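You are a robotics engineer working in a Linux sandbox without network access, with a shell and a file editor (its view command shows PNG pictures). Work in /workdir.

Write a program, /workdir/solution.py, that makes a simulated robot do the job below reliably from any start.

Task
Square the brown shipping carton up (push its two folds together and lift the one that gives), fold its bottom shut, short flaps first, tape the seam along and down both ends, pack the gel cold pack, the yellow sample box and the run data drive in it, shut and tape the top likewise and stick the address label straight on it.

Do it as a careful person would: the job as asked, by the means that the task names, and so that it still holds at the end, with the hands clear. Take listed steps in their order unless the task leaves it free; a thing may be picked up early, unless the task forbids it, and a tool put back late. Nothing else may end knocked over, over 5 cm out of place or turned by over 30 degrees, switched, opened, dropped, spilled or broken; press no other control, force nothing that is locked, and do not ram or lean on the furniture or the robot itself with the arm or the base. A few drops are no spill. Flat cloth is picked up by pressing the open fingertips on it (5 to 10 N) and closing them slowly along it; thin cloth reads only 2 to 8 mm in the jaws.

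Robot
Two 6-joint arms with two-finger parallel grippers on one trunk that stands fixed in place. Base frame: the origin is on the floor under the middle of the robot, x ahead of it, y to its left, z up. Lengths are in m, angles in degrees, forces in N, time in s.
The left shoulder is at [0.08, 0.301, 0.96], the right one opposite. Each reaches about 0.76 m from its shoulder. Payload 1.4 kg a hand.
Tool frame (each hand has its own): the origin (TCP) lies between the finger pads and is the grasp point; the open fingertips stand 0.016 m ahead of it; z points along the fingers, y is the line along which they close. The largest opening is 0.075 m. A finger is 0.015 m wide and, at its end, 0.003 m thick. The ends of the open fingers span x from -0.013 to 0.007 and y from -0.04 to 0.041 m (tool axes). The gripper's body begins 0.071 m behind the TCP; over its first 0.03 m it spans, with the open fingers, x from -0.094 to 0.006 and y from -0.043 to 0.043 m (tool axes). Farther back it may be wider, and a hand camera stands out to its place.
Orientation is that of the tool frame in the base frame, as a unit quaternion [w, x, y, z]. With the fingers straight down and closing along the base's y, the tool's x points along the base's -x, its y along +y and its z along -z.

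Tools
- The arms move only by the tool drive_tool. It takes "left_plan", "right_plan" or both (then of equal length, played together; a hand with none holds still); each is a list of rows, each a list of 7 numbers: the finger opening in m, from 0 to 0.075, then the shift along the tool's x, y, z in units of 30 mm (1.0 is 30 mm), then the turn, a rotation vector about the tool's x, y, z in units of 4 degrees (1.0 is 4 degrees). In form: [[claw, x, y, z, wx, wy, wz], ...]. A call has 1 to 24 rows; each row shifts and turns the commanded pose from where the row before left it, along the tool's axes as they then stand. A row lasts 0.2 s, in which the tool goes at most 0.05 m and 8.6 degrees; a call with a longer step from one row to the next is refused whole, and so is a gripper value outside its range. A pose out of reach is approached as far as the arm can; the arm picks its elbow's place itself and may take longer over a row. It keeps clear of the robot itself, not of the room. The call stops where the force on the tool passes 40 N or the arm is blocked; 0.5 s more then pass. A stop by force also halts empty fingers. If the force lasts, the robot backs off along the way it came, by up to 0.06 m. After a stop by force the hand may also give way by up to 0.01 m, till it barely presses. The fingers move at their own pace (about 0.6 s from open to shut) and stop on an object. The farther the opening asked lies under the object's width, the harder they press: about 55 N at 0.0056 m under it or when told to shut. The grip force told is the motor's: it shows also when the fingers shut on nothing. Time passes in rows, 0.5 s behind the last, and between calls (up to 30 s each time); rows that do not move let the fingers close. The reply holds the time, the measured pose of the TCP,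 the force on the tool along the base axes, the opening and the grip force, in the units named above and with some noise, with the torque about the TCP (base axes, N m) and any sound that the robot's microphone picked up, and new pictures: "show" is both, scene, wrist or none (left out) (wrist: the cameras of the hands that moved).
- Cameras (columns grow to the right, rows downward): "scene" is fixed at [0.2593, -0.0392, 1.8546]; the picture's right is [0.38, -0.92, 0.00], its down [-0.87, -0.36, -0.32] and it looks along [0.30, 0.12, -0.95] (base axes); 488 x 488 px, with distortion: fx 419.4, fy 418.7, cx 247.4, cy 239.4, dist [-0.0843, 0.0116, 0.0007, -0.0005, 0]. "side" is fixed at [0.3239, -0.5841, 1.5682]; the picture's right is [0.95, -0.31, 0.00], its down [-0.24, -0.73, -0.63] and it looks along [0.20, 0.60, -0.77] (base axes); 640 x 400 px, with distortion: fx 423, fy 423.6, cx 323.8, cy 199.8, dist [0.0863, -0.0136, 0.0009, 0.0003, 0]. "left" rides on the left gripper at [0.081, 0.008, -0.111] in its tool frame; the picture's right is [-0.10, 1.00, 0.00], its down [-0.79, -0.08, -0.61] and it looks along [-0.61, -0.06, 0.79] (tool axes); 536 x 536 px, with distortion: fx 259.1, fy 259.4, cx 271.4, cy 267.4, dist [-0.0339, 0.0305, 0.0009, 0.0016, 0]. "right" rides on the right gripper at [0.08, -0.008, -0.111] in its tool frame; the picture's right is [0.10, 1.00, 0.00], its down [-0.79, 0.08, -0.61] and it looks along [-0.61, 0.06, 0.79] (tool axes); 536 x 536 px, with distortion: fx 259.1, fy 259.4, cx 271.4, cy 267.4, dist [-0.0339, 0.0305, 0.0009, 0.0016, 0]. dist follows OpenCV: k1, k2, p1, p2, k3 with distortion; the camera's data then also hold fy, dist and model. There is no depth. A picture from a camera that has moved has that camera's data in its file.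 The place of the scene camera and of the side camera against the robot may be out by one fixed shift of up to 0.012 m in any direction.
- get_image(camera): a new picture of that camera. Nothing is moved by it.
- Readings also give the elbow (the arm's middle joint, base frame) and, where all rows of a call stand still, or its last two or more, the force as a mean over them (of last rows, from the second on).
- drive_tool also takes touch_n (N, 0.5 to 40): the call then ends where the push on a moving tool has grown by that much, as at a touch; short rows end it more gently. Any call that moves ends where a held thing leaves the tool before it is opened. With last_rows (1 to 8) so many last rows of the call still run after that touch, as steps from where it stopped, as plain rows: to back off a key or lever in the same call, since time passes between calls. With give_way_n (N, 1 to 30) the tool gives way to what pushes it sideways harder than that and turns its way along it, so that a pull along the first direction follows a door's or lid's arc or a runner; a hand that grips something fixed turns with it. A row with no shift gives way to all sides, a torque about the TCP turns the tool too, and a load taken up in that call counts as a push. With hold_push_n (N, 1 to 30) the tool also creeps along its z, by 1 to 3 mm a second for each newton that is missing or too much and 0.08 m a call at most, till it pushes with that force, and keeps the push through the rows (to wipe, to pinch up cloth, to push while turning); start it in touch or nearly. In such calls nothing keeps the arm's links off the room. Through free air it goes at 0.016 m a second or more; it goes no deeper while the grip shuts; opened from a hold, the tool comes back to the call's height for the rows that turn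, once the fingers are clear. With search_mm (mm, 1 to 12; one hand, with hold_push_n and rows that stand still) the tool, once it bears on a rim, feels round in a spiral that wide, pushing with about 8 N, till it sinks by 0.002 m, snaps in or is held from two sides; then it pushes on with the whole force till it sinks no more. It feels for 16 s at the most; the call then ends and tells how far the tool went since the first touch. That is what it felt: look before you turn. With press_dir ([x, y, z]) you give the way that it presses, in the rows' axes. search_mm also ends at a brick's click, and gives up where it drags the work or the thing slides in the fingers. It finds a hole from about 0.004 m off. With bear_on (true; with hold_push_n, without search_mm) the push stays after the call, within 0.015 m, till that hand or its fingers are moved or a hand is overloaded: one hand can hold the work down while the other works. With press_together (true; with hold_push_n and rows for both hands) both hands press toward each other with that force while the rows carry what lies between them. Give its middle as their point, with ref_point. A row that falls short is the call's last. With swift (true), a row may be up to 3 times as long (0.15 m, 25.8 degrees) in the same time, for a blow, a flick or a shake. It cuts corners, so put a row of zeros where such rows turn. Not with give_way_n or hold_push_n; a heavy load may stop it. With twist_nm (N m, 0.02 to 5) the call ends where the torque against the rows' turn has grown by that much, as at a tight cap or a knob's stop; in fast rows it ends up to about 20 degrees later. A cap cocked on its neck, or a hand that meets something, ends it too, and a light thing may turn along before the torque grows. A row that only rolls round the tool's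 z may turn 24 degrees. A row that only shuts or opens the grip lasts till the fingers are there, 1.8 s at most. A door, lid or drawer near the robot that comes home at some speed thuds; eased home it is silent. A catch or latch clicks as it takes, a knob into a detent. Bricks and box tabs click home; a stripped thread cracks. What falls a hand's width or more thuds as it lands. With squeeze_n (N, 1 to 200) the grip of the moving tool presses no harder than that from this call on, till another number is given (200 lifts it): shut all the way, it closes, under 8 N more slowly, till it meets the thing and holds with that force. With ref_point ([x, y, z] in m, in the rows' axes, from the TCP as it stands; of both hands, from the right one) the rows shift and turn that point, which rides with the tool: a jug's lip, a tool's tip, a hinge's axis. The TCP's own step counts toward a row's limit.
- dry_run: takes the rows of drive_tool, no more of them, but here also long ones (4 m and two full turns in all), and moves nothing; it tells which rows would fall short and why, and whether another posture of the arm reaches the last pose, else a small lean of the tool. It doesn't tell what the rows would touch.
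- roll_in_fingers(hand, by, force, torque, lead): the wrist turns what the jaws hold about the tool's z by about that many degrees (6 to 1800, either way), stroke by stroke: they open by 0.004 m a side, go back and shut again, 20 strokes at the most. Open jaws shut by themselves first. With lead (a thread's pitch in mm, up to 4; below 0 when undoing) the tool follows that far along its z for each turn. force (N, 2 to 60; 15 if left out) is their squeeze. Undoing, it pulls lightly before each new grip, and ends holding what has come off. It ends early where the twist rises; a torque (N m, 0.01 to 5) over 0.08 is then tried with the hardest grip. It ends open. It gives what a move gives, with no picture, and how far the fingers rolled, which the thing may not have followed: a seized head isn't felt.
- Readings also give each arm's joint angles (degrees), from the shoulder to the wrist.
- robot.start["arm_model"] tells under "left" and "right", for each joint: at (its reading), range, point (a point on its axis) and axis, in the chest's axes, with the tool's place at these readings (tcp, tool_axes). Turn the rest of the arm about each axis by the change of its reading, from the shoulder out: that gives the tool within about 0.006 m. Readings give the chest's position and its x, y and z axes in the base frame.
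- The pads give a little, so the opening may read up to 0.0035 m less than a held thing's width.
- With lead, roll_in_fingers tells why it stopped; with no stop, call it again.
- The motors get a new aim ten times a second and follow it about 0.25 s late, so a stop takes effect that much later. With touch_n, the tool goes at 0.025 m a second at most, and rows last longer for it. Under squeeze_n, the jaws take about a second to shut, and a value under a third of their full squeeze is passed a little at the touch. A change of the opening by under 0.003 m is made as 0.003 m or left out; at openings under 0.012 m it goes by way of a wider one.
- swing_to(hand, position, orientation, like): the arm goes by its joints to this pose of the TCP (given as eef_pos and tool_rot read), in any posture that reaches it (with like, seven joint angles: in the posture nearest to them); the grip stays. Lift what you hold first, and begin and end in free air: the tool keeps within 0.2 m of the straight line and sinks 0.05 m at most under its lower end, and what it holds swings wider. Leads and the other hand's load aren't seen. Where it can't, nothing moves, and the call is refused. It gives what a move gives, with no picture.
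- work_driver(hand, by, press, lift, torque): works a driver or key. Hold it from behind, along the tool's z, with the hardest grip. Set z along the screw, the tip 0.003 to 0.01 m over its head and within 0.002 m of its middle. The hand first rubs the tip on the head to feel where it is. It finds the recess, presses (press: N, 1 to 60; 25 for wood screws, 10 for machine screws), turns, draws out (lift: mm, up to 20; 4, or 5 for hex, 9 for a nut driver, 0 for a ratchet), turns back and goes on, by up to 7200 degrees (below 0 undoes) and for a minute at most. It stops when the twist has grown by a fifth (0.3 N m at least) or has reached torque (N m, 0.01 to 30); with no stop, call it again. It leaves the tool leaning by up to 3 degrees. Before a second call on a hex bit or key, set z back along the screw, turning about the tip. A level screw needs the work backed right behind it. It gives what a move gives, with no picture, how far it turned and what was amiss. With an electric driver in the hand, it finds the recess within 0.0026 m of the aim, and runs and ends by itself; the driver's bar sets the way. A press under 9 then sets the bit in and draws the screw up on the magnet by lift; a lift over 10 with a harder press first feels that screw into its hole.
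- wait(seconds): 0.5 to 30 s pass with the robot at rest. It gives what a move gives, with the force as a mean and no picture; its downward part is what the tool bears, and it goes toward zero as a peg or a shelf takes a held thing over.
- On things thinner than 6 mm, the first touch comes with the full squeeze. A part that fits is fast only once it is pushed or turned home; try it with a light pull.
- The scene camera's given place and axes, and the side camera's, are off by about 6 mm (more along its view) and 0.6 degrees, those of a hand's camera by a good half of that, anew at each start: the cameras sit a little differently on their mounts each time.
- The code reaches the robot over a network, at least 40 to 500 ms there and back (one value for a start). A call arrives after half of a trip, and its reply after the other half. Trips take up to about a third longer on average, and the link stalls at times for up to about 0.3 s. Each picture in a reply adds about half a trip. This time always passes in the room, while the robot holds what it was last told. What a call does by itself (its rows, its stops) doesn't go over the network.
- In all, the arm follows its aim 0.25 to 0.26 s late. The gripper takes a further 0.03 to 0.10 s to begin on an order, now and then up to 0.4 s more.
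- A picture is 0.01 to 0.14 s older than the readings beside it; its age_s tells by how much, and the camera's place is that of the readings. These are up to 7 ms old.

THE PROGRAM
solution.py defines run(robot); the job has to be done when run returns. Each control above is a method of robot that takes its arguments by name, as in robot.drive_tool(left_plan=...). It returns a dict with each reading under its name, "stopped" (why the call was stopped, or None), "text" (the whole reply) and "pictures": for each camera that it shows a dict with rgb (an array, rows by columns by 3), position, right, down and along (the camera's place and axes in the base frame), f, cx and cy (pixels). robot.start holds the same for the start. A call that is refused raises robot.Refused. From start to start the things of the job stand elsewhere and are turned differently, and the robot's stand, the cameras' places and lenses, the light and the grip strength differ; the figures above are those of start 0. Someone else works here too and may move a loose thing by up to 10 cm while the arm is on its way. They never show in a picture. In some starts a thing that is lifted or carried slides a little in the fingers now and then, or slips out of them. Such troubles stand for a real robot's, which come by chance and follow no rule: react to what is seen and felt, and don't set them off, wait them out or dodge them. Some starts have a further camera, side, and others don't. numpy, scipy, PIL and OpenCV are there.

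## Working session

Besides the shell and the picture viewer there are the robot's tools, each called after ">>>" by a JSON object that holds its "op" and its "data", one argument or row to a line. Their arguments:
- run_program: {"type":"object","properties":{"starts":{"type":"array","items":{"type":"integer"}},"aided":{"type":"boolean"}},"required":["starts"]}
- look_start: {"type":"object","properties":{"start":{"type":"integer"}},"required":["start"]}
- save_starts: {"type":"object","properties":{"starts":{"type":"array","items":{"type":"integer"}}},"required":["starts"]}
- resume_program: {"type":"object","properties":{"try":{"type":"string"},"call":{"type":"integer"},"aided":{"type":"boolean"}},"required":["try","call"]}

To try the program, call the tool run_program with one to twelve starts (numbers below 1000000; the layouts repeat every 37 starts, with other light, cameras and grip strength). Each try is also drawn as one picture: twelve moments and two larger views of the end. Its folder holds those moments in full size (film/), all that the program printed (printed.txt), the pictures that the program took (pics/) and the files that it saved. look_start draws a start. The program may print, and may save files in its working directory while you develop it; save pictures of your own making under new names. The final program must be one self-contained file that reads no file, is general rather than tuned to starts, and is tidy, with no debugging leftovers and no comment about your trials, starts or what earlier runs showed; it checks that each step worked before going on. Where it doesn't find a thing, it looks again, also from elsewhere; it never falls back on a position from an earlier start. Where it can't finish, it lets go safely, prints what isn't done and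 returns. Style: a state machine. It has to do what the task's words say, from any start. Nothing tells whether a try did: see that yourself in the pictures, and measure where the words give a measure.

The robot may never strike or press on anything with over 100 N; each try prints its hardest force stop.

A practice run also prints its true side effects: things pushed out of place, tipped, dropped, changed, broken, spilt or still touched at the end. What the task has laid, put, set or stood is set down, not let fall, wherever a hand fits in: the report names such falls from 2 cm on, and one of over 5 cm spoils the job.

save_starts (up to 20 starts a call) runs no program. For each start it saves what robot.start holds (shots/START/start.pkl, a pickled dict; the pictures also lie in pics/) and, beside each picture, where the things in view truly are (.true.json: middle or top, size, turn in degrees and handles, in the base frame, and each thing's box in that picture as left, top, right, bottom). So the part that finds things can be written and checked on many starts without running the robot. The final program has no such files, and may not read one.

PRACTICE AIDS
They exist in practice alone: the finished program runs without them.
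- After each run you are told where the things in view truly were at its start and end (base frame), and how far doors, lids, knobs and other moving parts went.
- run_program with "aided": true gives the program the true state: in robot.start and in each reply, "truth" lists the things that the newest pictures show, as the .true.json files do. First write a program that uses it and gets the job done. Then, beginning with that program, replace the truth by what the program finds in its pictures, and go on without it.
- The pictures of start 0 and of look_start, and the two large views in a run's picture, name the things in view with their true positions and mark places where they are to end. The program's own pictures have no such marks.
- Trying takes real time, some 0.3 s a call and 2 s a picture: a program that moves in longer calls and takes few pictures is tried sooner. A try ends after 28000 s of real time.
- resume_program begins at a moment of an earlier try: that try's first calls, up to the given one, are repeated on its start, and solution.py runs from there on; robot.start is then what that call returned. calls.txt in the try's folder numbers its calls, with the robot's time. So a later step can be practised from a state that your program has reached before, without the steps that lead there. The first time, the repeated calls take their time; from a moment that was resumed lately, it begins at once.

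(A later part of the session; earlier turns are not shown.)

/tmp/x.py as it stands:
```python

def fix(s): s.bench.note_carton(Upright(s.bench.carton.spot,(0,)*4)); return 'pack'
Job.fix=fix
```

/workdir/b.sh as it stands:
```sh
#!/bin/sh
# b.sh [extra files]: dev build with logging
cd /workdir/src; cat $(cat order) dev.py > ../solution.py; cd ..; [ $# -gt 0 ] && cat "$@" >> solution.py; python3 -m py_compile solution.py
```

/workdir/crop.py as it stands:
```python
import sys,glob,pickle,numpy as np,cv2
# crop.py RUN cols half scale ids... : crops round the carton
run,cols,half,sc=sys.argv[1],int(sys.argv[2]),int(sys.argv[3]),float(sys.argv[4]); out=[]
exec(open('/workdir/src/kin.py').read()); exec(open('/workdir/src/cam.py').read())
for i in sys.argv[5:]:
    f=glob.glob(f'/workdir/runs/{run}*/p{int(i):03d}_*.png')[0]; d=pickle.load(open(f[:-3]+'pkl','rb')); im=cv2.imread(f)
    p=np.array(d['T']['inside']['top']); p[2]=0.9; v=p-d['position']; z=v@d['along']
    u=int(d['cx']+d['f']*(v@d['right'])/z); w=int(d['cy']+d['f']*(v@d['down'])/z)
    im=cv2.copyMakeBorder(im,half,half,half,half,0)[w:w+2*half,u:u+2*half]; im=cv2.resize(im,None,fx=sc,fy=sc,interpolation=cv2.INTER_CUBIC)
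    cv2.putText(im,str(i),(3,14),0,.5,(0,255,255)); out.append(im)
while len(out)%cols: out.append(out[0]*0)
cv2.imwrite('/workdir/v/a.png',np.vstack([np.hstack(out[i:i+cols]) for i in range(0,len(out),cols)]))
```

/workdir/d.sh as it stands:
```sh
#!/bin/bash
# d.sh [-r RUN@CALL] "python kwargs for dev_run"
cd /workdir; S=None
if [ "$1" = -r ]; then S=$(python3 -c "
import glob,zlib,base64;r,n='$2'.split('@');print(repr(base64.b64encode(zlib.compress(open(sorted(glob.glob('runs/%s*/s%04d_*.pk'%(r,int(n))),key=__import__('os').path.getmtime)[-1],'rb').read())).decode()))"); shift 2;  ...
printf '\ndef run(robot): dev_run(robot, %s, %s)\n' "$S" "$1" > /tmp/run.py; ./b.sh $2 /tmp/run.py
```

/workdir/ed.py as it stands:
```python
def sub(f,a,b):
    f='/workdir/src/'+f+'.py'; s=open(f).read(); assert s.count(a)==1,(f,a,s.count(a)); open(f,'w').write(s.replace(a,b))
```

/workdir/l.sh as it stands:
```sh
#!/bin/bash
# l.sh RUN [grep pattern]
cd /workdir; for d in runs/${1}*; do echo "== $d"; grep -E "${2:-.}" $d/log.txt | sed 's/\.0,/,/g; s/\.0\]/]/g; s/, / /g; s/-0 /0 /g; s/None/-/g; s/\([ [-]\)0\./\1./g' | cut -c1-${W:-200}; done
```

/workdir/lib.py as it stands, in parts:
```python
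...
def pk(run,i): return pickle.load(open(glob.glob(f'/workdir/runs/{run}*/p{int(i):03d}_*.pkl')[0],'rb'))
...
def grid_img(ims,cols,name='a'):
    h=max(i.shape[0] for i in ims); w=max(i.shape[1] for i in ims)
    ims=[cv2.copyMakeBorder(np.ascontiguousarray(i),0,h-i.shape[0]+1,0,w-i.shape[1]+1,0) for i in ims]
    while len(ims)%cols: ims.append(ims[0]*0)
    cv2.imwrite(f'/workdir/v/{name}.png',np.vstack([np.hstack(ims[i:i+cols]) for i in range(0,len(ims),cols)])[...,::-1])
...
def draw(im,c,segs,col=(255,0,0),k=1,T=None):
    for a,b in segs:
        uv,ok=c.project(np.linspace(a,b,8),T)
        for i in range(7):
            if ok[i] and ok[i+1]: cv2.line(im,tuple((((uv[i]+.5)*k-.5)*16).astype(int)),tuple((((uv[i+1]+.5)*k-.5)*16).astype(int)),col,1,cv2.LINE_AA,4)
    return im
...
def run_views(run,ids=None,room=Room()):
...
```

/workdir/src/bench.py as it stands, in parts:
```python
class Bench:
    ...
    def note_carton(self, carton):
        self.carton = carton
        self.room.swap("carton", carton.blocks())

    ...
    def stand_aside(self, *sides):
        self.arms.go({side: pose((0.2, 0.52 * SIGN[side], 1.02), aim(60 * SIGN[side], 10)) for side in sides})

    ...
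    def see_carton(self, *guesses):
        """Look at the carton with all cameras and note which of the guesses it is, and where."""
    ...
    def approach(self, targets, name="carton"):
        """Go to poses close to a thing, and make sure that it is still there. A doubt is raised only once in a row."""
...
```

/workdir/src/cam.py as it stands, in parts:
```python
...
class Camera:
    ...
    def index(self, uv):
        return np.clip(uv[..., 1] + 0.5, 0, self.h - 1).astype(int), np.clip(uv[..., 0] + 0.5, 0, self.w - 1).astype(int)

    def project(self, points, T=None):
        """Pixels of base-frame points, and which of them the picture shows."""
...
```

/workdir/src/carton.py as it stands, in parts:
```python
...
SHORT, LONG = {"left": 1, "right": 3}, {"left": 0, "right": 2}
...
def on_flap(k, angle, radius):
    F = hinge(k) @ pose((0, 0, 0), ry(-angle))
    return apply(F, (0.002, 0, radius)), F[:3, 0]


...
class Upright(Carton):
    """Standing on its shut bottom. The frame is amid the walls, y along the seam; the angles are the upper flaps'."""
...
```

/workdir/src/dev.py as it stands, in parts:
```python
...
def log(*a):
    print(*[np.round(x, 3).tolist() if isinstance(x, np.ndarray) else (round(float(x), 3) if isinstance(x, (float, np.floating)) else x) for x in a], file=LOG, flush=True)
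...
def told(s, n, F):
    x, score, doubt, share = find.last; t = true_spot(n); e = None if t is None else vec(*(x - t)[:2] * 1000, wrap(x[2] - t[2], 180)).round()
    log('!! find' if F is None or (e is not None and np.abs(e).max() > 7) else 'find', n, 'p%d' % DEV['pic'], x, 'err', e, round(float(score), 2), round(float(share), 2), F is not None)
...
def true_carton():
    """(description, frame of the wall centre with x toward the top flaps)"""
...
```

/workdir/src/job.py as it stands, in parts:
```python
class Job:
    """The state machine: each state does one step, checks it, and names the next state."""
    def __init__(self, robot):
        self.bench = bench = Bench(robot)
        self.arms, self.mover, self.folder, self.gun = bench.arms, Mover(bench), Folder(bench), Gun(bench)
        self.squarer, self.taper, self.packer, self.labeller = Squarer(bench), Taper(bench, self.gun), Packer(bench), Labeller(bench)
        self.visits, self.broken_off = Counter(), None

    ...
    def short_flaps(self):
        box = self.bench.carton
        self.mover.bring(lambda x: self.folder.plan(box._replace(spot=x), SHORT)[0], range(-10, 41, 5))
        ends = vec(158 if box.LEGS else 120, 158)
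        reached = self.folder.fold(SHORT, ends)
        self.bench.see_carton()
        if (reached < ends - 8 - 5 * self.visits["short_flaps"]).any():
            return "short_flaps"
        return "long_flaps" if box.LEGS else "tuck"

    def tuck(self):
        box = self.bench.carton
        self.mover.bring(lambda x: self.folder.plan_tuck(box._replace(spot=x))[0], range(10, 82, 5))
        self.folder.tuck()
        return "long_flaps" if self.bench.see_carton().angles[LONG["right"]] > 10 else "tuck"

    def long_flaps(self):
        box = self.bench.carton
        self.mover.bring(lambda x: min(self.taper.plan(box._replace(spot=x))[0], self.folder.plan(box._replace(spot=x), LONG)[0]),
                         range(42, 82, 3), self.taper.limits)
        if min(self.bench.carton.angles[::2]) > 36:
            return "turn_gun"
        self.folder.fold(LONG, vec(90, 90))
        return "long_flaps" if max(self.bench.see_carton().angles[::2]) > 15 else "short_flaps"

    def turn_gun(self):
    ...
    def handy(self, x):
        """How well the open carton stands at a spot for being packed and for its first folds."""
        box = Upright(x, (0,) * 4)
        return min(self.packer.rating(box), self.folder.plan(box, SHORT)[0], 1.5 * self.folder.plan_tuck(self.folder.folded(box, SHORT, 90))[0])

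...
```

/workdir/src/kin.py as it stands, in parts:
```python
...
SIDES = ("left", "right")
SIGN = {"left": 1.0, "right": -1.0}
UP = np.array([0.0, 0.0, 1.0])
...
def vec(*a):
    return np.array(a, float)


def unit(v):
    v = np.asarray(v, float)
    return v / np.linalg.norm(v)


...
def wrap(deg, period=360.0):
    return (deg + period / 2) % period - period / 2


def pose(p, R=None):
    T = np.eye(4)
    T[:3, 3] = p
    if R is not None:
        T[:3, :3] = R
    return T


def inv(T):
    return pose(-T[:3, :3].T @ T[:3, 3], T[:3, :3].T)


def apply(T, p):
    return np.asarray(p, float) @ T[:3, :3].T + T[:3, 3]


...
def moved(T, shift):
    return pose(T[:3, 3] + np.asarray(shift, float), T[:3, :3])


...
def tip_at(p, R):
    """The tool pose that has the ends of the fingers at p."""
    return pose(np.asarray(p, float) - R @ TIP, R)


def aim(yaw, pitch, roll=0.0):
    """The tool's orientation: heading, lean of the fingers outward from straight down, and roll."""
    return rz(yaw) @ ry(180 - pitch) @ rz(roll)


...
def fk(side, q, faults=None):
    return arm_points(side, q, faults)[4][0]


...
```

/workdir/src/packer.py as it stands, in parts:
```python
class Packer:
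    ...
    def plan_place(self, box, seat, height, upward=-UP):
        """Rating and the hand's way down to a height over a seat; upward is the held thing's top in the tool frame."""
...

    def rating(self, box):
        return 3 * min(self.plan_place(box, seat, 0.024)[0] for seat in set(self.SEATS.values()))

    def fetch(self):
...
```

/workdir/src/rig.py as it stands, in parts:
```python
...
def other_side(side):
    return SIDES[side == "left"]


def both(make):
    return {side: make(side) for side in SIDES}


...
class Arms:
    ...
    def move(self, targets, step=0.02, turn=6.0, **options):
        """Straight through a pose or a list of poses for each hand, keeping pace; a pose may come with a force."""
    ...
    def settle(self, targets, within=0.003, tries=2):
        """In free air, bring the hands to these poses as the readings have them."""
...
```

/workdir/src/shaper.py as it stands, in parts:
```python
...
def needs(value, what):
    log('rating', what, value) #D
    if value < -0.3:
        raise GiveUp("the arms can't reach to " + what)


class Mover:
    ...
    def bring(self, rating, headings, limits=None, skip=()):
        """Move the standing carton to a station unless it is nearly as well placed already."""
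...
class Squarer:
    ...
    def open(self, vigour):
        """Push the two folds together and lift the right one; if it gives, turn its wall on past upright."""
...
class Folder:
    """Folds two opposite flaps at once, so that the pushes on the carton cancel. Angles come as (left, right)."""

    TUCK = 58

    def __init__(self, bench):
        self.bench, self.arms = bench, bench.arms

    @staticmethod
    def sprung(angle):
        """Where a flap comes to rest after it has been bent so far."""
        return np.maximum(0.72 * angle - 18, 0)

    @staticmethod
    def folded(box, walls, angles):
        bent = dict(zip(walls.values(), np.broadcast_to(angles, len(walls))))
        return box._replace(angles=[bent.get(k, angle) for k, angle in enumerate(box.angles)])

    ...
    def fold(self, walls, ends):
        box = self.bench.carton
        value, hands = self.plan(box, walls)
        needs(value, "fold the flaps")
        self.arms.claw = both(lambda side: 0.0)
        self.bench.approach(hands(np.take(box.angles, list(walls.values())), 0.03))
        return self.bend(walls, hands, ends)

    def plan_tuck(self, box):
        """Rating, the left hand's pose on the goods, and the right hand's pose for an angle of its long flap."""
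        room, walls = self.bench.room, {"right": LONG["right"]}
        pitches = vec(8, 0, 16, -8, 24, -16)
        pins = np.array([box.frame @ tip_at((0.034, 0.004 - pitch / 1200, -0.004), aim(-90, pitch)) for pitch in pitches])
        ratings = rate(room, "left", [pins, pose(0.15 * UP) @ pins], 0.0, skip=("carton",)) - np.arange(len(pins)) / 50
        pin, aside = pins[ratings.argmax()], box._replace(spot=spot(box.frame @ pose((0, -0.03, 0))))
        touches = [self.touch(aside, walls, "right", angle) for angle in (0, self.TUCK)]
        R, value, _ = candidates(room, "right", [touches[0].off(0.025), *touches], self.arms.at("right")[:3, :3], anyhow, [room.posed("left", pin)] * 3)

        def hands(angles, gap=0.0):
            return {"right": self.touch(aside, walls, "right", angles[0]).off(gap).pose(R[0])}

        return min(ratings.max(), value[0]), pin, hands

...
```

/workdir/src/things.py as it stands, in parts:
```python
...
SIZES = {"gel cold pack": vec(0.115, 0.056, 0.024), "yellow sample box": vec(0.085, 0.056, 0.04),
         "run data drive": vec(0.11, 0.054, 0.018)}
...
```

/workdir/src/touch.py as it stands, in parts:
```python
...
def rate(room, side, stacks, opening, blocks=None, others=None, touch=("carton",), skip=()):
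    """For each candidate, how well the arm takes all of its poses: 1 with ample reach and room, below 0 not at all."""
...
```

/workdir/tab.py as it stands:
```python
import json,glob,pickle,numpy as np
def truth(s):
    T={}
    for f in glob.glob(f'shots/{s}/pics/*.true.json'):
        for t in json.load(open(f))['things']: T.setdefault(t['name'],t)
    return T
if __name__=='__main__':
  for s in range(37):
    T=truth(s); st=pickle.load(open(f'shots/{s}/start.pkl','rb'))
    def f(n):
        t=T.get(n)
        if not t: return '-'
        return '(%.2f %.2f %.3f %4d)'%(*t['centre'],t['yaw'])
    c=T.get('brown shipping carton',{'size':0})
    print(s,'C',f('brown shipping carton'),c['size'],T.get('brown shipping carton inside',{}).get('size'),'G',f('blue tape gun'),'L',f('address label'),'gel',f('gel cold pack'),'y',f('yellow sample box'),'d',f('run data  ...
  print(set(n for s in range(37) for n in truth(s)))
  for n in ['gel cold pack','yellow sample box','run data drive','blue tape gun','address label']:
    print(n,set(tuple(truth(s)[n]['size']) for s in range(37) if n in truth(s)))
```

```bash
cd /workdir && cat > /tmp/e.py <<'EOF'
from ed import sub
sub('packer', """    SEATS = dict(zip(SIZES, [(0.034, 0.014), (-0.034, 0.005), (0.034, 0.014)]))
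""", """    LOWER, UPPER, BESIDE = (0.034, -0.002), (0.034, 0.013), (-0.034, 0.004)
""")
sub('packer', "return 3 * min(self.plan_place(box, seat, 0.024)[0] for seat in set(self.SEATS.values()))", "return 3.5 * min(self.plan_place(box, self.LOWER, 0.026)[0], self.plan_place(box, self.BESIDE, 0.042)[0])")
sub('packer', """        under = sum(SIZES[other][2] for other in self.packed if self.SEATS[other] == self.SEATS[name])
        value, path = self.plan_place(self.bench.carton, self.SEATS[name], under""", """        under = sum(SIZES[other][2] for other in self.packed if "yellow sample box" not in (name, other))
        seat = self.BESIDE if name == "yellow sample box" else self.UPPER if under else self.LOWER
        value, path = self.plan_place(self.bench.carton, seat, under""")
sub('shaper', "hands, [self.TUCK])", "hands, vec(self.TUCK))")
sub('shaper', "spans, reached, slid = np.maximum(ends - starts, 1), starts, dict.fromkeys(walls, 0.0)", "spans, reached, slid, slack = np.maximum(ends - starts, 1), starts, dict.fromkeys(walls, 0.0), 2")
sub('shaper', """            if (reached > ends - 3).all():
""", """            slack += (angles > ends - 1).all()
            if (reached > ends - slack).all():
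""")
EOF
PYTHONPATH=. python3 /tmp/e.py && ./d.sh -r 071@387 "first='fix', peek=('tuck','long_flaps'), stop=('turn_gun',)" /tmp/x.py && echo ok
```

```text
ok
```

>>> {"op": "resume_program", "data": {
  "try": "071_start4",
  "call": 387,
  "aided": true
}}

```text
start 4: the program ran to its end; ended at 955 s after 158 calls; force stops 1, the hardest at 40 N; side effects: parcel back top is still touched; parcel drive is still touched; picture: runs/074_start4/film.png
truly, at the start (base frame, m): brown shipping carton middle [0.413, 0.067, 0.742], turned -55.0 degrees; gel cold pack middle [0.467, 0.517, 0.757], turned -168.0 degrees; brown shipping carton inside top [0.376, 0.041, 0.828], turned -55.0 degrees; yellow sample box middle [0.476, 0.425, 0.765], turned -171.0 degrees; run data drive middle [0.485, 0.333, 0.754], turned -175.0 degrees; address label middle [0.399, -0.475, 0.821], turned -84.0 degrees; brown shipping carton front bottom flap middle [0.336, 0.013, 0.742], turned to 0.0 degrees (shut 90.0, open 0.0); brown shipping carton left bottom flap middle [0.319, 0.044, 0.749], turned to 0.0 degrees (shut 90.0, open 0.0); brown shipping carton back bottom flap middle [0.434, -0.126, 0.752], turned to 0.0 degrees (shut 90.0, open 0.0); outgoing goods board middle [0.476, 0.425, 0.742], turned -174.0 degrees; brown shipping carton left top flap middle [0.466, 0.148, 0.749], turned to 0.0 degrees (shut 90.0, open 0.0); brown shipping carton left wall middle [0.392, 0.096, 0.749], turned to 2.0 degrees (shut 90.0, open 0.0); brown shipping carton front top flap middle [0.489, 0.121, 0.742], turned to 0.0 degrees (shut 90.0, open 0.0); brown shipping carton back wall middle [0.511, -0.072, 0.752], turned to 178.0 degrees (shut 90.0, open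 0.0); blue tape gun middle [0.427, -0.317, 0.774], turned 16.0 degrees; brown shipping carton back top flap middle [0.587, -0.018, 0.752], turned to 0.0 degrees (shut 90.0, open 0.0)
truly, at the end (base frame, m): brown shipping carton middle [0.526, 0.076, 0.792], turned -43.0 degrees; gel cold pack middle [0.493, 0.031, 0.759], turned 137.0 degrees; yellow sample box middle [0.432, -0.028, 0.767], turned 132.0 degrees; run data drive middle [0.459, 0.024, 0.78], turned 132.0 degrees; address label middle [0.399, -0.475, 0.821], turned -84.0 degrees; brown shipping carton back top flap middle [0.414, -0.055, 0.886], turned to 2.0 degrees (shut 90.0, open 0.0); brown shipping carton front bottom flap middle [0.496, 0.044, 0.742], turned to 90.0 degrees (shut 90.0, open 0.0); brown shipping carton right top flap middle [0.526, -0.045, 0.836], turned to 94.3 degrees (shut 90.0, open 0.0); brown shipping carton back bottom flap middle [0.442, -0.024, 0.742], turned to 90.0 degrees (shut 90.0, open 0.0); brown shipping carton right bottom flap middle [0.526, -0.045, 0.745], turned to 89.7 degrees (shut 90.0, open 0.0); brown shipping carton front top flap middle [0.525, 0.076, 0.886], turned to 0.5 degrees (shut 90.0, open 0.0); brown shipping carton back wall middle [0.413, -0.056, 0.792], turned to 92.3 degrees (shut 90.0, open 0.0); brown shipping carton left top flap middle [0.41, 0.067, 0.857], turned to 65.9 degrees (shut 90.0, open 0.0); brown shipping carton right wall middle [0.559, -0.073, 0.792], turned to 87.7 degrees (shut 90.0, open 0.0); brown shipping carton left wall middle [0.38, 0.093, 0.792], turned to 87.7 degrees (shut 90.0, open 0.0); carton leaflet middle [0.777, 0.161, 0.873], turned -92.0 degrees
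truly, parts that move: brown shipping carton front bottom flap turns from 90 (shut) to 0 (open) degrees: 0 at the start, 0 to 90.2 on the way, 90 at the end; brown shipping carton left bottom flap turns from 90 (shut) to 0 (open) degrees: 0 at the start, 0 to 90 on the way, 89.9 at the end; brown shipping carton back bottom flap turns from 90 (shut) to 0 (open) degrees: 0 at the start, 0 to 90.2 on the way, 90 at the end; brown shipping carton left top flap turns from 90 (shut) to 0 (open) degrees: 0 at the start, 0 to 116.9 on the way, 65.9 at the end; brown shipping carton left wall turns from 90 (shut) to 0 (open) degrees: 2 at the start, 2 to 87.8 on the way, 87.7 at the end; brown shipping carton front top flap turns from 90 (shut) to 0 (open) degrees: 0 at the start, 0 to 0.6 on the way, 0.5 at the end; brown shipping carton back wall turns from 90 (shut) to 0 (open) degrees: 178 at the start, 92.2 to 178 on the way, 92.3 at the end; brown shipping carton back top flap turns from 90 (shut) to 0 (open) degrees: 0 at the start, 0 to 10.8 on the way, 2 at the end
```

```bash
cd /workdir && W=170 ./l.sh 074 | grep -v "glance\|station\|rating\|^find\|^  File\|^    " | head -70
```

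```text
== runs/074_start4
STATE fix #387 sim 693 real 0 cpu 0
STATE pack #387 sim 693 real 0 cpu 0
pick gel cold pack .695 [0 0 -1] width .056
item gel co p177 [32 -4 -28] yaw 0 tilt 8 [.747 .78] tcp [33 -1 -20] [0 0 -1] 0 in [.403 -.013 .748 28]
item gel co p179 [32 -4 -33] yaw 0 tilt 0 [.747 .771] tcp [17 -2 198] [0 0 0] 0 in [.403 -.013 .748 28]
STATE pack #419 sim 748 real 118 cpu 5
pick yellow sample box 1.0 [0 0 -1] width .056
item yellow p190 [-36 -1 -18] yaw 1 tilt 9 [.747 .801] tcp [-34 3 -2] [0 0 -2] 0 in [.403 -.013 .748 28]
item yellow p192 [-38 -1 -25] yaw 0 tilt 0 [.747 .787] tcp [-17 6 196] [0 0 2] 0 in [.402 -.013 .748 27]
STATE pack #448 sim 795 real 206 cpu 8
pick run data drive 1.0 [0 0 -1] width .054
item run da p203 [33 11 -8] yaw 0 tilt 8 [.771 .797] tcp [34 13 -1] [0 0 -2] 0 in [.402 -.013 .748 27]
item run da p205 [33 11 -12] yaw 0 tilt 0 [.771 .789] tcp [16 14 195] [0 0 1] 0 in [.402 -.013 .748 27]
STATE short_flaps #478 sim 842 real 305 cpu 11
reached [118.92 165.83]
SEE p213 Upright [.406 -.015 28.434] [2 66 0 102] .86 | in [.402 -.013 .748 27] tilt 90 wall 88 b [- 90 90 -] t [66 94 0 0]
STATE tuck #506 sim 883 real 412 cpu 12
   pinned l [33 -6 -6] [0 0 -17] r [-127 -22 114] [0 0 -1] p218 in [.402 -.013 .748 27] tilt 90 wall 88 b [- 90 90 90] t [66 94 0 0]
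   [10] l [33 -5 -6] [0 0 -17] r [-81 -26 117] [8 4 -1]
   [22] l [43 -5 -7] [-2 0 -17] r [-66 -28 118] [11 4 -3]
   [36] l [50 -6 -7] [-2 0 -16] r [-58 -32 98] [10 2 -3]
   [51] l [53 -7 -7] [-3 0 -16] r [-54 -29 77] [10 2 -2]
   [67] l [54 -6 -7] [-3 0 -16] r [-46 -28 67] [11 4 -4]
   folded l [54 -6 -7] [-3 0 -16] r [-45 -29 65] [10 3 -3] p219 in [.443 -.001 .748 41] tilt 90 wall 88 b [- 90 90 90] t [66 94 0 9]
reached [67.426]
SEE p223 Upright [.448 -.003 40.773] [2 65 2 104] .91 | in [.443 -.001 .748 41] tilt 90 wall 88 b [- 90 90 90] t [66 94 0 1]
STATE tuck #530 sim 924 real 512 cpu 14
   pinned l [33 -12 -7] [0 0 -18] r [-125 -22 115] [-1 0 -0] p228 in [.443 -.001 .748 41] tilt 90 wall 88 b [- 90 90 90] t [66 95 0 1]
   [10] l [33 -12 -7] [0 0 -18] r [-81 -24 117] [5 2 -1]
   [12] l [34 -12 -6] [0 -1 -18] r [-77 -25 119] [10 3 -3]
   [28] l [45 -13 -5] [-1 -1 -18] r [-60 -32 121] [9 1 -3]
  >>#545 ['stopped in row 2 (left hand): the force on the tool passed its limit at 40 N (the readings are from after the stop); the commanded pose is now the measured one
!! again a hand met something hard
!! END or side T in hands(angles).items()},
<run_path>.Again: a hand met something hard
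END tuck #545 real 579
```

```bash
cd /workdir; ls -t old | head -12 | tr '\n' ' '; grep -l "18" old/e2[2-9].py old/e3*.py 2>/dev/null; python3 crop.py 074 3 110 2 218 219 228
```

```text
x1.py e25.py e22.py x2.py e24.py e23.py e21.py x0.py e20.py x1_v1.py x0_v1.py rig_v1.py old/e24.py
```

View /workdir/v/a.png

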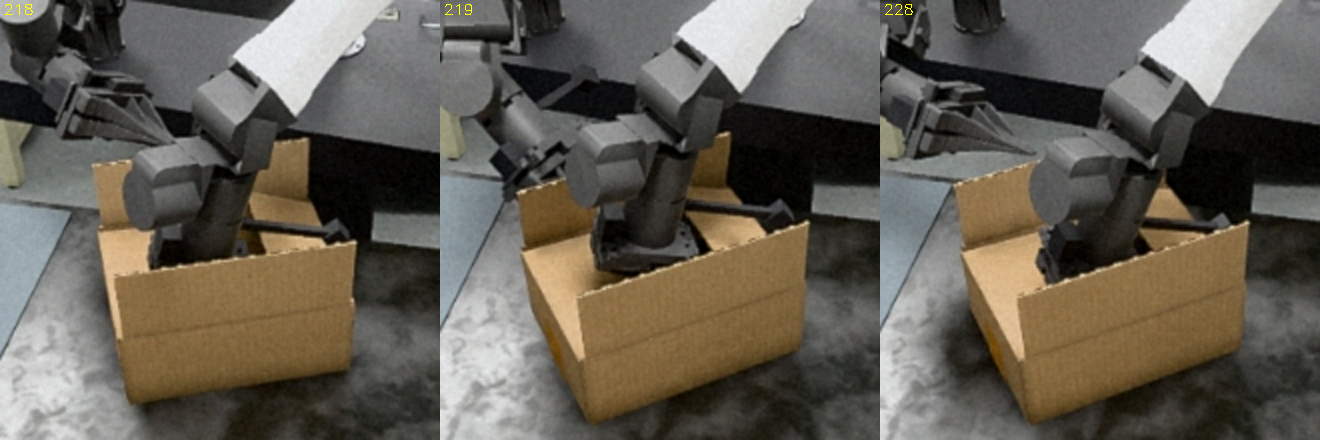

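```bash
cd /workdir && cat > /tmp/a.py <<'EOF'
from lib import *
for run,i in (('073',219),('074',218),('074',228)):
    v=run_views(run,[i])[0]; T=fk('left',np.delete(v.d['r']['left_joint angles'],2)); t=v.d['T']; B=Upright(vec(*t['inside']['top'][:2],wrap(t['inside']['yaw']+90,180)),(0,)*4)
    a=t['right top flap']['now']; e=apply(B.frame,on_flap(3,a,.0865)[0]+(.034,0,0)); print(a,v.d['fresh']['right top flap'],v.d['n'],(apply(inv(T),e)*1000).round(),np.degrees(np.arcsin((inv(B.frame)@T)[1,2])).round())
ims=[]
import itertools
c=[]
for run in ('070','074','073'):
  for v in run_views(run):
    if v.name in SIDES and v.name=='x': continue
    for s in SIDES:
        if s==v.name: continue
        T=fk(s,np.delete(v.d['r'][s+'_joint angles'],2)); d=apply(inv(T),v.T[:3,3]); p=apply(inv(v.T),T[:3,3])
        if p[2]>0 and max(abs(p[:2]/p[2]))<.45: c.append((abs(unit(d)[1])**6*v.K[0,0]/np.linalg.norm(d),run,v,s,T))
c.sort(key=lambda x:-x[0])
for sc,run,v,s,T in c[:9:3]:
    k=6; im=cv2.resize(np.clip(v.rgb*1.6,0,255).astype(np.uint8),None,fx=k,fy=k,interpolation=cv2.INTER_CUBIC)
    draw(im,v,[(apply(T,(x,0,.016)),apply(T,(x,0,-.084))) for x in np.arange(-.1,.01,.02)]+[(apply(T,(-.1,0,z)),apply(T,(0,0,z))) for z in np.arange(-.084,.02,.02)],k=k)
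    u,w=(v.project(apply(T,(-.04,0,-.035)))[0]*k).astype(int); im=cv2.copyMakeBorder(im,300,300,300,300,0); ims.append(im[w+60:w+540,u+60:u+540]); print(run,v.i,s,round(sc))
grid_img(ims,3)
EOF
./p /tmp/a.py
```

```text
86.0 530 530 [-34.  -1. -36.] -23.0
94.2 515 515 [-39.  -2. -24.] -15.0
94.6 540 540 [-37.  -1. -22.] -23.0
074 227 left 698
074 168 left 563
074 181 left 362
```

View /workdir/v/a.png

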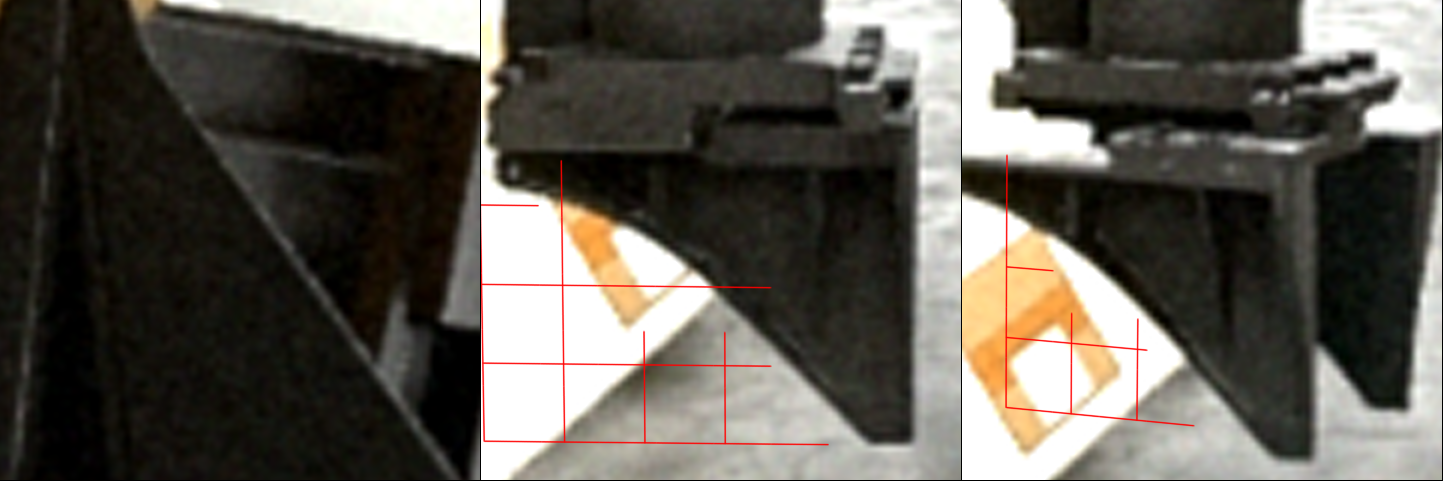

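```bash
cd /workdir && python3 crop.py 073 3 90 2.6 210 214 219; cat > /tmp/a.py <<'EOF'
from lib import *
for i in range(210,220):
    d=pk('073',i); print(i,d['n'],[(d['T'][k]['now'],d['n']-d['fresh'][k]) for k in('left top flap','right top flap')],end=' | ')
print(d['T']['right top flap'])
EOF
./p /tmp/a.py
```

```text
210 515 [(115.1, 0), (141.3, 0)] | 211 518 [(84.0, 0), (86.0, 0)] | 212 519 [(84.0, 0), (86.0, 0)] | 213 520 [(84.0, 0), (86.0, 0)] | 214 521 [(84.0, 0), (86.0, 0)] | 215 523 [(84.0, 0), (86.0, 0)] | 216 524 [(84.0, 0), (86.0, 0)] | 217 525 [(84.0, 0), (86.0, 0)] | 218 526 [(84.0, 0), (86.0, 0)] | 219 530 [(83.4, 0), (86.0, 0)] | {'name': 'brown shipping carton right top flap', 'centre': [0.45, -0.099, 0.842], 'handles': [[0.431, -0.07, 0.845]], 'moves': 'turns', 'axis': [-0.85, -0.53, 0.0], 'pivot': [0.473, -0.135, 0.839], 'now': 86.0, 'shut_open': [90.0, 0.0]}
```

View /workdir/v/a.png

```text
The path /workdir/v/a.png does not exist. Please provide a valid path.
```

```bash
cd /workdir && ls -la v | head; tail -5 crop.py; df -h . | tail -1
```

```text
total 3592
drwxr-xr-x  2 agent agent    4096 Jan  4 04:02 .
drwxr-xr-x 10 agent agent    4096 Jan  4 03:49 ..
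-rw-r--r--  1 agent agent 2308894 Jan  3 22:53 b.png
-rw-r--r--  1 agent agent 1359496 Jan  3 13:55 c.png
    u=int(d['cx']+d['f']*(v@d['right'])/z); w=int(d['cy']+d['f']*(v@d['down'])/z)
    im=cv2.copyMakeBorder(im,half,half,half,half,0)[w:w+2*half,u:u+2*half]; im=cv2.resize(im,None,fx=sc,fy=sc,interpolation=cv2.INTER_CUBIC)
    cv2.putText(im,str(i),(3,14),0,.5,(0,255,255)); out.append(im)
while len(out)%cols: out.append(out[0]*0)
cv2.imwrite('/workdir/v/a.png',np.vstack([np.hstack(out[i:i+cols]) for i in range(0,len(out),cols)]))
/dev/vda        252G  4.1G   78G   5% /
```

```bash
cd /workdir && python3 crop.py 073 3 90 2.6 210 214 219; echo rc $?; ls -la v/a.png
```

```text
rc 0
-rw-r--r-- 1 agent agent 815162 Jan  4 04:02 v/a.png
```

View /workdir/v/a.png

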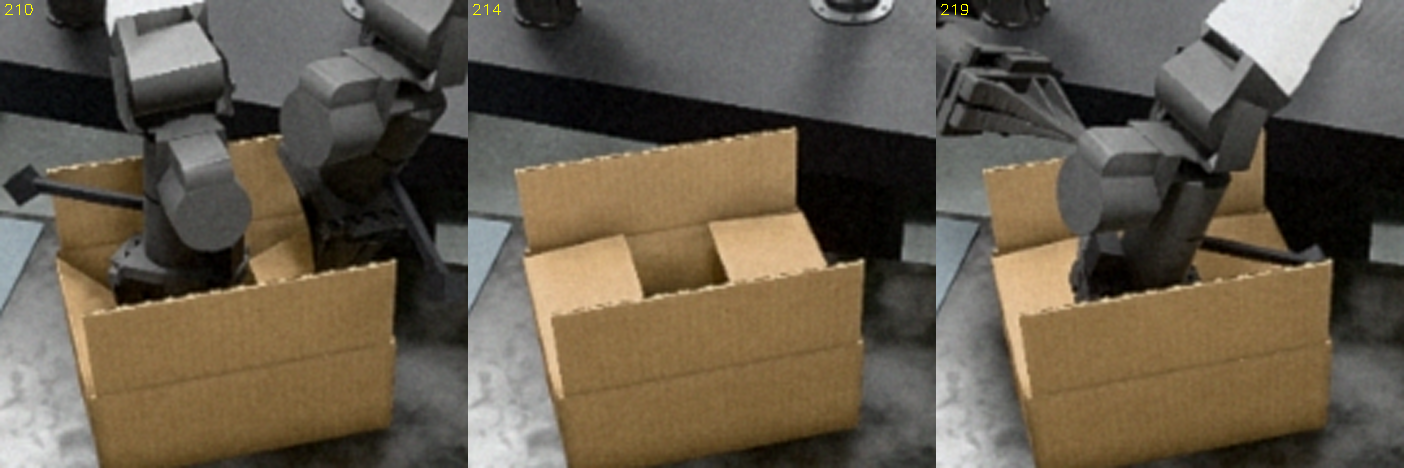

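```bash
cd /workdir && cat > /tmp/e.py <<'EOF'
from ed import sub
s=open('/workdir/src/shaper.py').read(); s=s[:s.index('\n    def plan_tuck')].replace("    TUCK = 58\n\n",""); open('/workdir/src/shaper.py','w').write(s)
sub('packer', """    def rating(self, box):
        return 3.5 * min(self.plan_place(box, self.LOWER, 0.026)[0], self.plan_place(box, self.BESIDE, 0.042)[0])
""", """    def plan_shift(self, box):
        \"\"\"Rating, and the poses of the shut fingers on the upper thing at either end of the gap between the short flaps.\"\"\"
        pitches = vec(8, 0, 16, -8, 24)
        ends = both(lambda side: np.array([box.frame @ tip_at((0.032, SIGN[side] * 0.02 - pitch / 1200, -0.004), aim(-90, pitch)) for pitch in pitches]))
        value = rate(self.room, "left", [pose(z * UP) @ T for T in ends.values() for z in (0, 0.15)], 0.0, skip=("carton",)) - np.arange(len(pitches)) / 20
        return value.max(), both(lambda side: ends[side][value.argmax()])

    def rating(self, box):
        return min(3.5 * self.plan_place(box, self.LOWER, 0.026)[0], 3.5 * self.plan_place(box, self.BESIDE, 0.042)[0], 1.5 * self.plan_shift(box)[0])

    def shift(self, side):
        \"\"\"Slide the upper thing away from one end: it is too long for both short flaps to be bent past it where it lies.\"\"\"
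        arms, (value, ends) = self.arms, self.plan_shift(self.bench.carton)
        needs(value, "make room for a flap")
        start, end = ends[side], ends[other_side(side)]
        force = 1.5 * unit((end - start)[:3, 3]) - 3 * UP
        self.bench.stand_aside("right")
        arms.claw["left"] = 0.0
        self.bench.approach({"left": moved(start, 0.15 * UP)})
        arms.settle({"left": moved(start, 0.1 * UP)})
        arms.move({"left": [start, (start, -3 * UP)]}, 0.012)
        self.told('run data drive') #D
        arms.move({"left": [(start, force), (end, force)]}, 0.008)
        self.told('run data drive'); self.told('gel cold pack'); log(*true_carton()) #D
        arms.move({"left": [end, moved(end, 0.15 * UP)]})
""")
sub('job', """        ends = vec(158 if box.LEGS else 120, 158)
        reached = self.folder.fold(SHORT, ends)
        self.bench.see_carton()
        if (reached < ends - 8 - 5 * self.visits["short_flaps"]).any():
            return "short_flaps"
        return "long_flaps" if box.LEGS else "tuck"

    def tuck(self):
        box = self.bench.carton
        self.mover.bring(lambda x: self.folder.plan_tuck(box._replace(spot=x))[0], range(10, 82, 5))
        self.folder.tuck()
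        return "long_flaps" if self.bench.see_carton().angles[LONG["right"]] > 10 else "tuck"
""", """        next_up = SIDES if box.LEGS else self.uncreased[-1:]
        if not box.LEGS and self.visits["short_flaps"] > 1:
            self.packer.shift(*next_up)
        reached = self.folder.fold(SHORT, vec(*(158 if side in next_up else 118 for side in SIDES)))
        self.bench.see_carton()
        self.uncreased = [side for side, angle in zip(SIDES, reached) if side in self.uncreased and angle < 149 - 3 * self.visits["short_flaps"]]
        return "short_flaps" if self.uncreased else "long_flaps"
""")
sub('job', """        self.folder.fold(LONG, vec(90, 90))
""", """        self.folder.fold(LONG, vec(90, 90))
        self.uncreased = SIDES
""")
sub('job', "self.visits, self.broken_off = Counter(), None", "self.visits, self.broken_off, self.uncreased = Counter(), None, SIDES")
sub('job', ", 1.5 * self.folder.plan_tuck(self.folder.folded(box, SHORT, 90))[0])", ")")
EOF
PYTHONPATH=. python3 /tmp/e.py && cat > /tmp/x.py <<'EOF'

def fix(s): s.uncreased=['left']; return 'short_flaps'
Job.fix=fix
EOF
./d.sh -r 074@506 "first='fix', peek=('short_flaps','long_flaps'), stop=('turn_gun',)" /tmp/x.py && echo ok
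```

```text
ok
```

>>> {"op": "resume_program", "data": {
  "try": "074_start4",
  "call": 506,
  "aided": true
}}

```text
start 4: the program ran to its end; ended at 923 s after 23 calls; force stops 0; side effects: none; picture: runs/075_start4/film.png
truly, at the start (base frame, m): brown shipping carton middle [0.413, 0.067, 0.742], turned -55.0 degrees; gel cold pack middle [0.467, 0.517, 0.757], turned -168.0 degrees; brown shipping carton inside top [0.376, 0.041, 0.828], turned -55.0 degrees; yellow sample box middle [0.476, 0.425, 0.765], turned -171.0 degrees; run data drive middle [0.485, 0.333, 0.754], turned -175.0 degrees; address label middle [0.399, -0.475, 0.821], turned -84.0 degrees; brown shipping carton front bottom flap middle [0.336, 0.013, 0.742], turned to 0.0 degrees (shut 90.0, open 0.0); brown shipping carton left bottom flap middle [0.319, 0.044, 0.749], turned to 0.0 degrees (shut 90.0, open 0.0); brown shipping carton back bottom flap middle [0.434, -0.126, 0.752], turned to 0.0 degrees (shut 90.0, open 0.0); outgoing goods board middle [0.476, 0.425, 0.742], turned -174.0 degrees; brown shipping carton left top flap middle [0.466, 0.148, 0.749], turned to 0.0 degrees (shut 90.0, open 0.0); brown shipping carton left wall middle [0.392, 0.096, 0.749], turned to 2.0 degrees (shut 90.0, open 0.0); brown shipping carton front top flap middle [0.489, 0.121, 0.742], turned to 0.0 degrees (shut 90.0, open 0.0); brown shipping carton back wall middle [0.511, -0.072, 0.752], turned to 178.0 degrees (shut 90.0, open 0.0); blue tape gun middle [0.427, -0.317, 0.774], turned 16.0 degrees; brown shipping carton back top flap middle [0.587, -0.018, 0.752], turned to 0.0 degrees (shut 90.0, open 0.0)
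truly, at the end (base frame, m): brown shipping carton middle [0.494, 0.005, 0.792], turned -65.0 degrees; gel cold pack middle [0.466, 0.517, 0.757], turned -167.0 degrees; yellow sample box middle [0.382, -0.053, 0.767], turned 114.0 degrees; run data drive middle [0.443, -0.014, 0.756], turned 114.0 degrees; address label middle [0.399, -0.475, 0.821], turned -84.0 degrees; brown shipping carton right top flap middle [0.448, -0.107, 0.838], turned to 91.0 degrees (shut 90.0, open 0.0); brown shipping carton left top flap middle [0.383, 0.04, 0.855], turned to 68.0 degrees (shut 90.0, open 0.0); brown shipping carton back top flap middle [0.339, -0.074, 0.886], turned to 0.4 degrees (shut 90.0, open 0.0); brown shipping carton front top flap middle [0.493, 0.004, 0.886], turned to 0.5 degrees (shut 90.0, open 0.0); brown shipping carton right wall middle [0.468, -0.145, 0.792], turned to 87.8 degrees (shut 90.0, open 0.0); brown shipping carton left wall middle [0.365, 0.076, 0.792], turned to 87.8 degrees (shut 90.0, open 0.0); brown shipping carton back wall middle [0.339, -0.074, 0.792], turned to 92.2 degrees (shut 90.0, open 0.0); brown shipping carton right bottom flap middle [0.448, -0.107, 0.746], turned to 89.8 degrees (shut 90.0, open 0.0); brown shipping carton back bottom flap middle [0.378, -0.056, 0.742], turned to 90.1 degrees (shut 90.0, open 0.0); brown shipping carton front bottom flap middle [0.454, -0.014, 0.742], turned to 90.1 degrees (shut 90.0, open 0.0); brown shipping carton left bottom flap middle [0.385, 0.037, 0.746], turned to 89.8 degrees (shut 90.0, open 0.0)
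truly, parts that move: brown shipping carton front bottom flap turns from 90 (shut) to 0 (open) degrees: 0 at the start, 0 to 90.2 on the way, 90.1 at the end; brown shipping carton left bottom flap turns from 90 (shut) to 0 (open) degrees: 0 at the start, 0 to 89.8 on the way, 89.8 at the end; brown shipping carton back bottom flap turns from 90 (shut) to 0 (open) degrees: 0 at the start, 0 to 90.2 on the way, 90.1 at the end; brown shipping carton left top flap turns from 90 (shut) to 0 (open) degrees: 0 at the start, 0 to 119.7 on the way, 68 at the end; brown shipping carton left wall turns from 90 (shut) to 0 (open) degrees: 2 at the start, 2 to 87.8 on the way, 87.8 at the end; brown shipping carton front top flap turns from 90 (shut) to 0 (open) degrees: 0 at the start, 0 to 0.6 on the way, 0.5 at the end; brown shipping carton back wall turns from 90 (shut) to 0 (open) degrees: 178 at the start, 92.2 to 178 on the way, 92.2 at the end; brown shipping carton back top flap turns from 90 (shut) to 0 (open) degrees: 0 at the start, 0 to 1.3 on the way, 0.4 at the end
```

```bash
cd /workdir; W=170 ./l.sh 075 | grep -v "glance\|station\|^find\|^  File\|^    " | head -30; head -5 runs/075*/calls.txt | cut -c1-200;  grep -n "^\(38[6-9]\|39[0-9]\|40[0-3]\)\b" runs/074*/calls.txt | cut -c1-160; cat runs/075*/printed.txt | head
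```

```text
== runs/075_start4
STATE fix #506 sim 886 real 0 cpu 1
STATE short_flaps #506 sim 886 real 0 cpu 1
rating make room for a flap .8
item run da p218 [30 9 -36] yaw -1 tilt 0 [.747 .765] tcp [30 9 7] [0 0 -2] 0 in [.402 -.013 .748 27]
item run da p220 [33 -16 -36] yaw -4 tilt 0 [.747 .765] tcp [30 -30 3] [0 -1 -0] 0 in [.402 -.013 .748 27]
item gel co p222 [306 439 -35] yaw 75 tilt 0 [.745 .769] tcp [30 -30 3] [0 -1 -0] 0 in [.402 -.013 .748 27]
in [.402 -.013 .748 27] tilt 90 wall 88 b [- 90 90 -] t [68 95 0 0]
rating fold the flaps .644
!! again the carton has been moved
!! END ~~~~~~~~~~~~~~^^
<run_path>.Again: the carton has been moved
END short_flaps #529 real 52
1 2.4 s drive_tool
2 2.9 s get_image
3 3.6 s get_image
4 8.0 s drive_tool
5 8.5 s get_image
386:386 692.2 s get_image
387:387 692.9 s get_image
388:388 702.6 s drive_tool
389:389 703.7 s drive_tool
390:390 707.1 s drive_tool
391:391 707.6 s get_image
392:392 708.3 s get_image
393:393 709.0 s get_image
394:394 711.2 s drive_tool
395:395 711.6 s get_image
396:396 712.3 s get_image
397:397 713.0 s get_image
398:398 714.9 s drive_tool
399:399 716.4 s drive_tool
400:400 718.9 s drive_tool
401:401 720.4 s wait
402:402 722.8 s drive_tool
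403:403 728.2 s drive_tool
```

```bash
cd /workdir && cat > /tmp/e.py <<'EOF'
from ed import sub
sub('packer', """        pitches = vec(8, 0, 16, -8, 24)
        ends = both(lambda side: np.array([box.frame @ tip_at((0.032, SIGN[side] * 0.02 - pitch / 1200, -0.004), aim(-90, pitch)) for pitch in pitches]))
        value = rate(self.room, "left", [pose(z * UP) @ T for T in ends.values() for z in (0, 0.15)], 0.0, skip=("carton",)) - np.arange(len(pitches)) / 20
""", """        pitches = {"left": (0, -8, 8), "right": (20, 12, 22)}
        ends = both(lambda side: np.array([box.frame @ tip_at((0.032, 0.0145 + 0.01 * SIGN[side] - pitch / 1150, -0.004), aim(-90, pitch))
                                           for pitch in pitches[side]]))
        value = rate(self.room, "left", [pose(z * UP) @ T for T in ends.values() for z in (0, 0.15)], 0.0, skip=("carton",))
""")
EOF
PYTHONPATH=. python3 /tmp/e.py && cat > /tmp/x.py <<'EOF'

def fix(s): s.bench.note_carton(Upright(s.bench.carton.spot,(0,)*4)); return 'pack'
Job.fix=fix
EOF
./d.sh -r 071@387 "first='fix', peek=('long_flaps',), again=1" /tmp/x.py && echo ok
```

```text
ok
```

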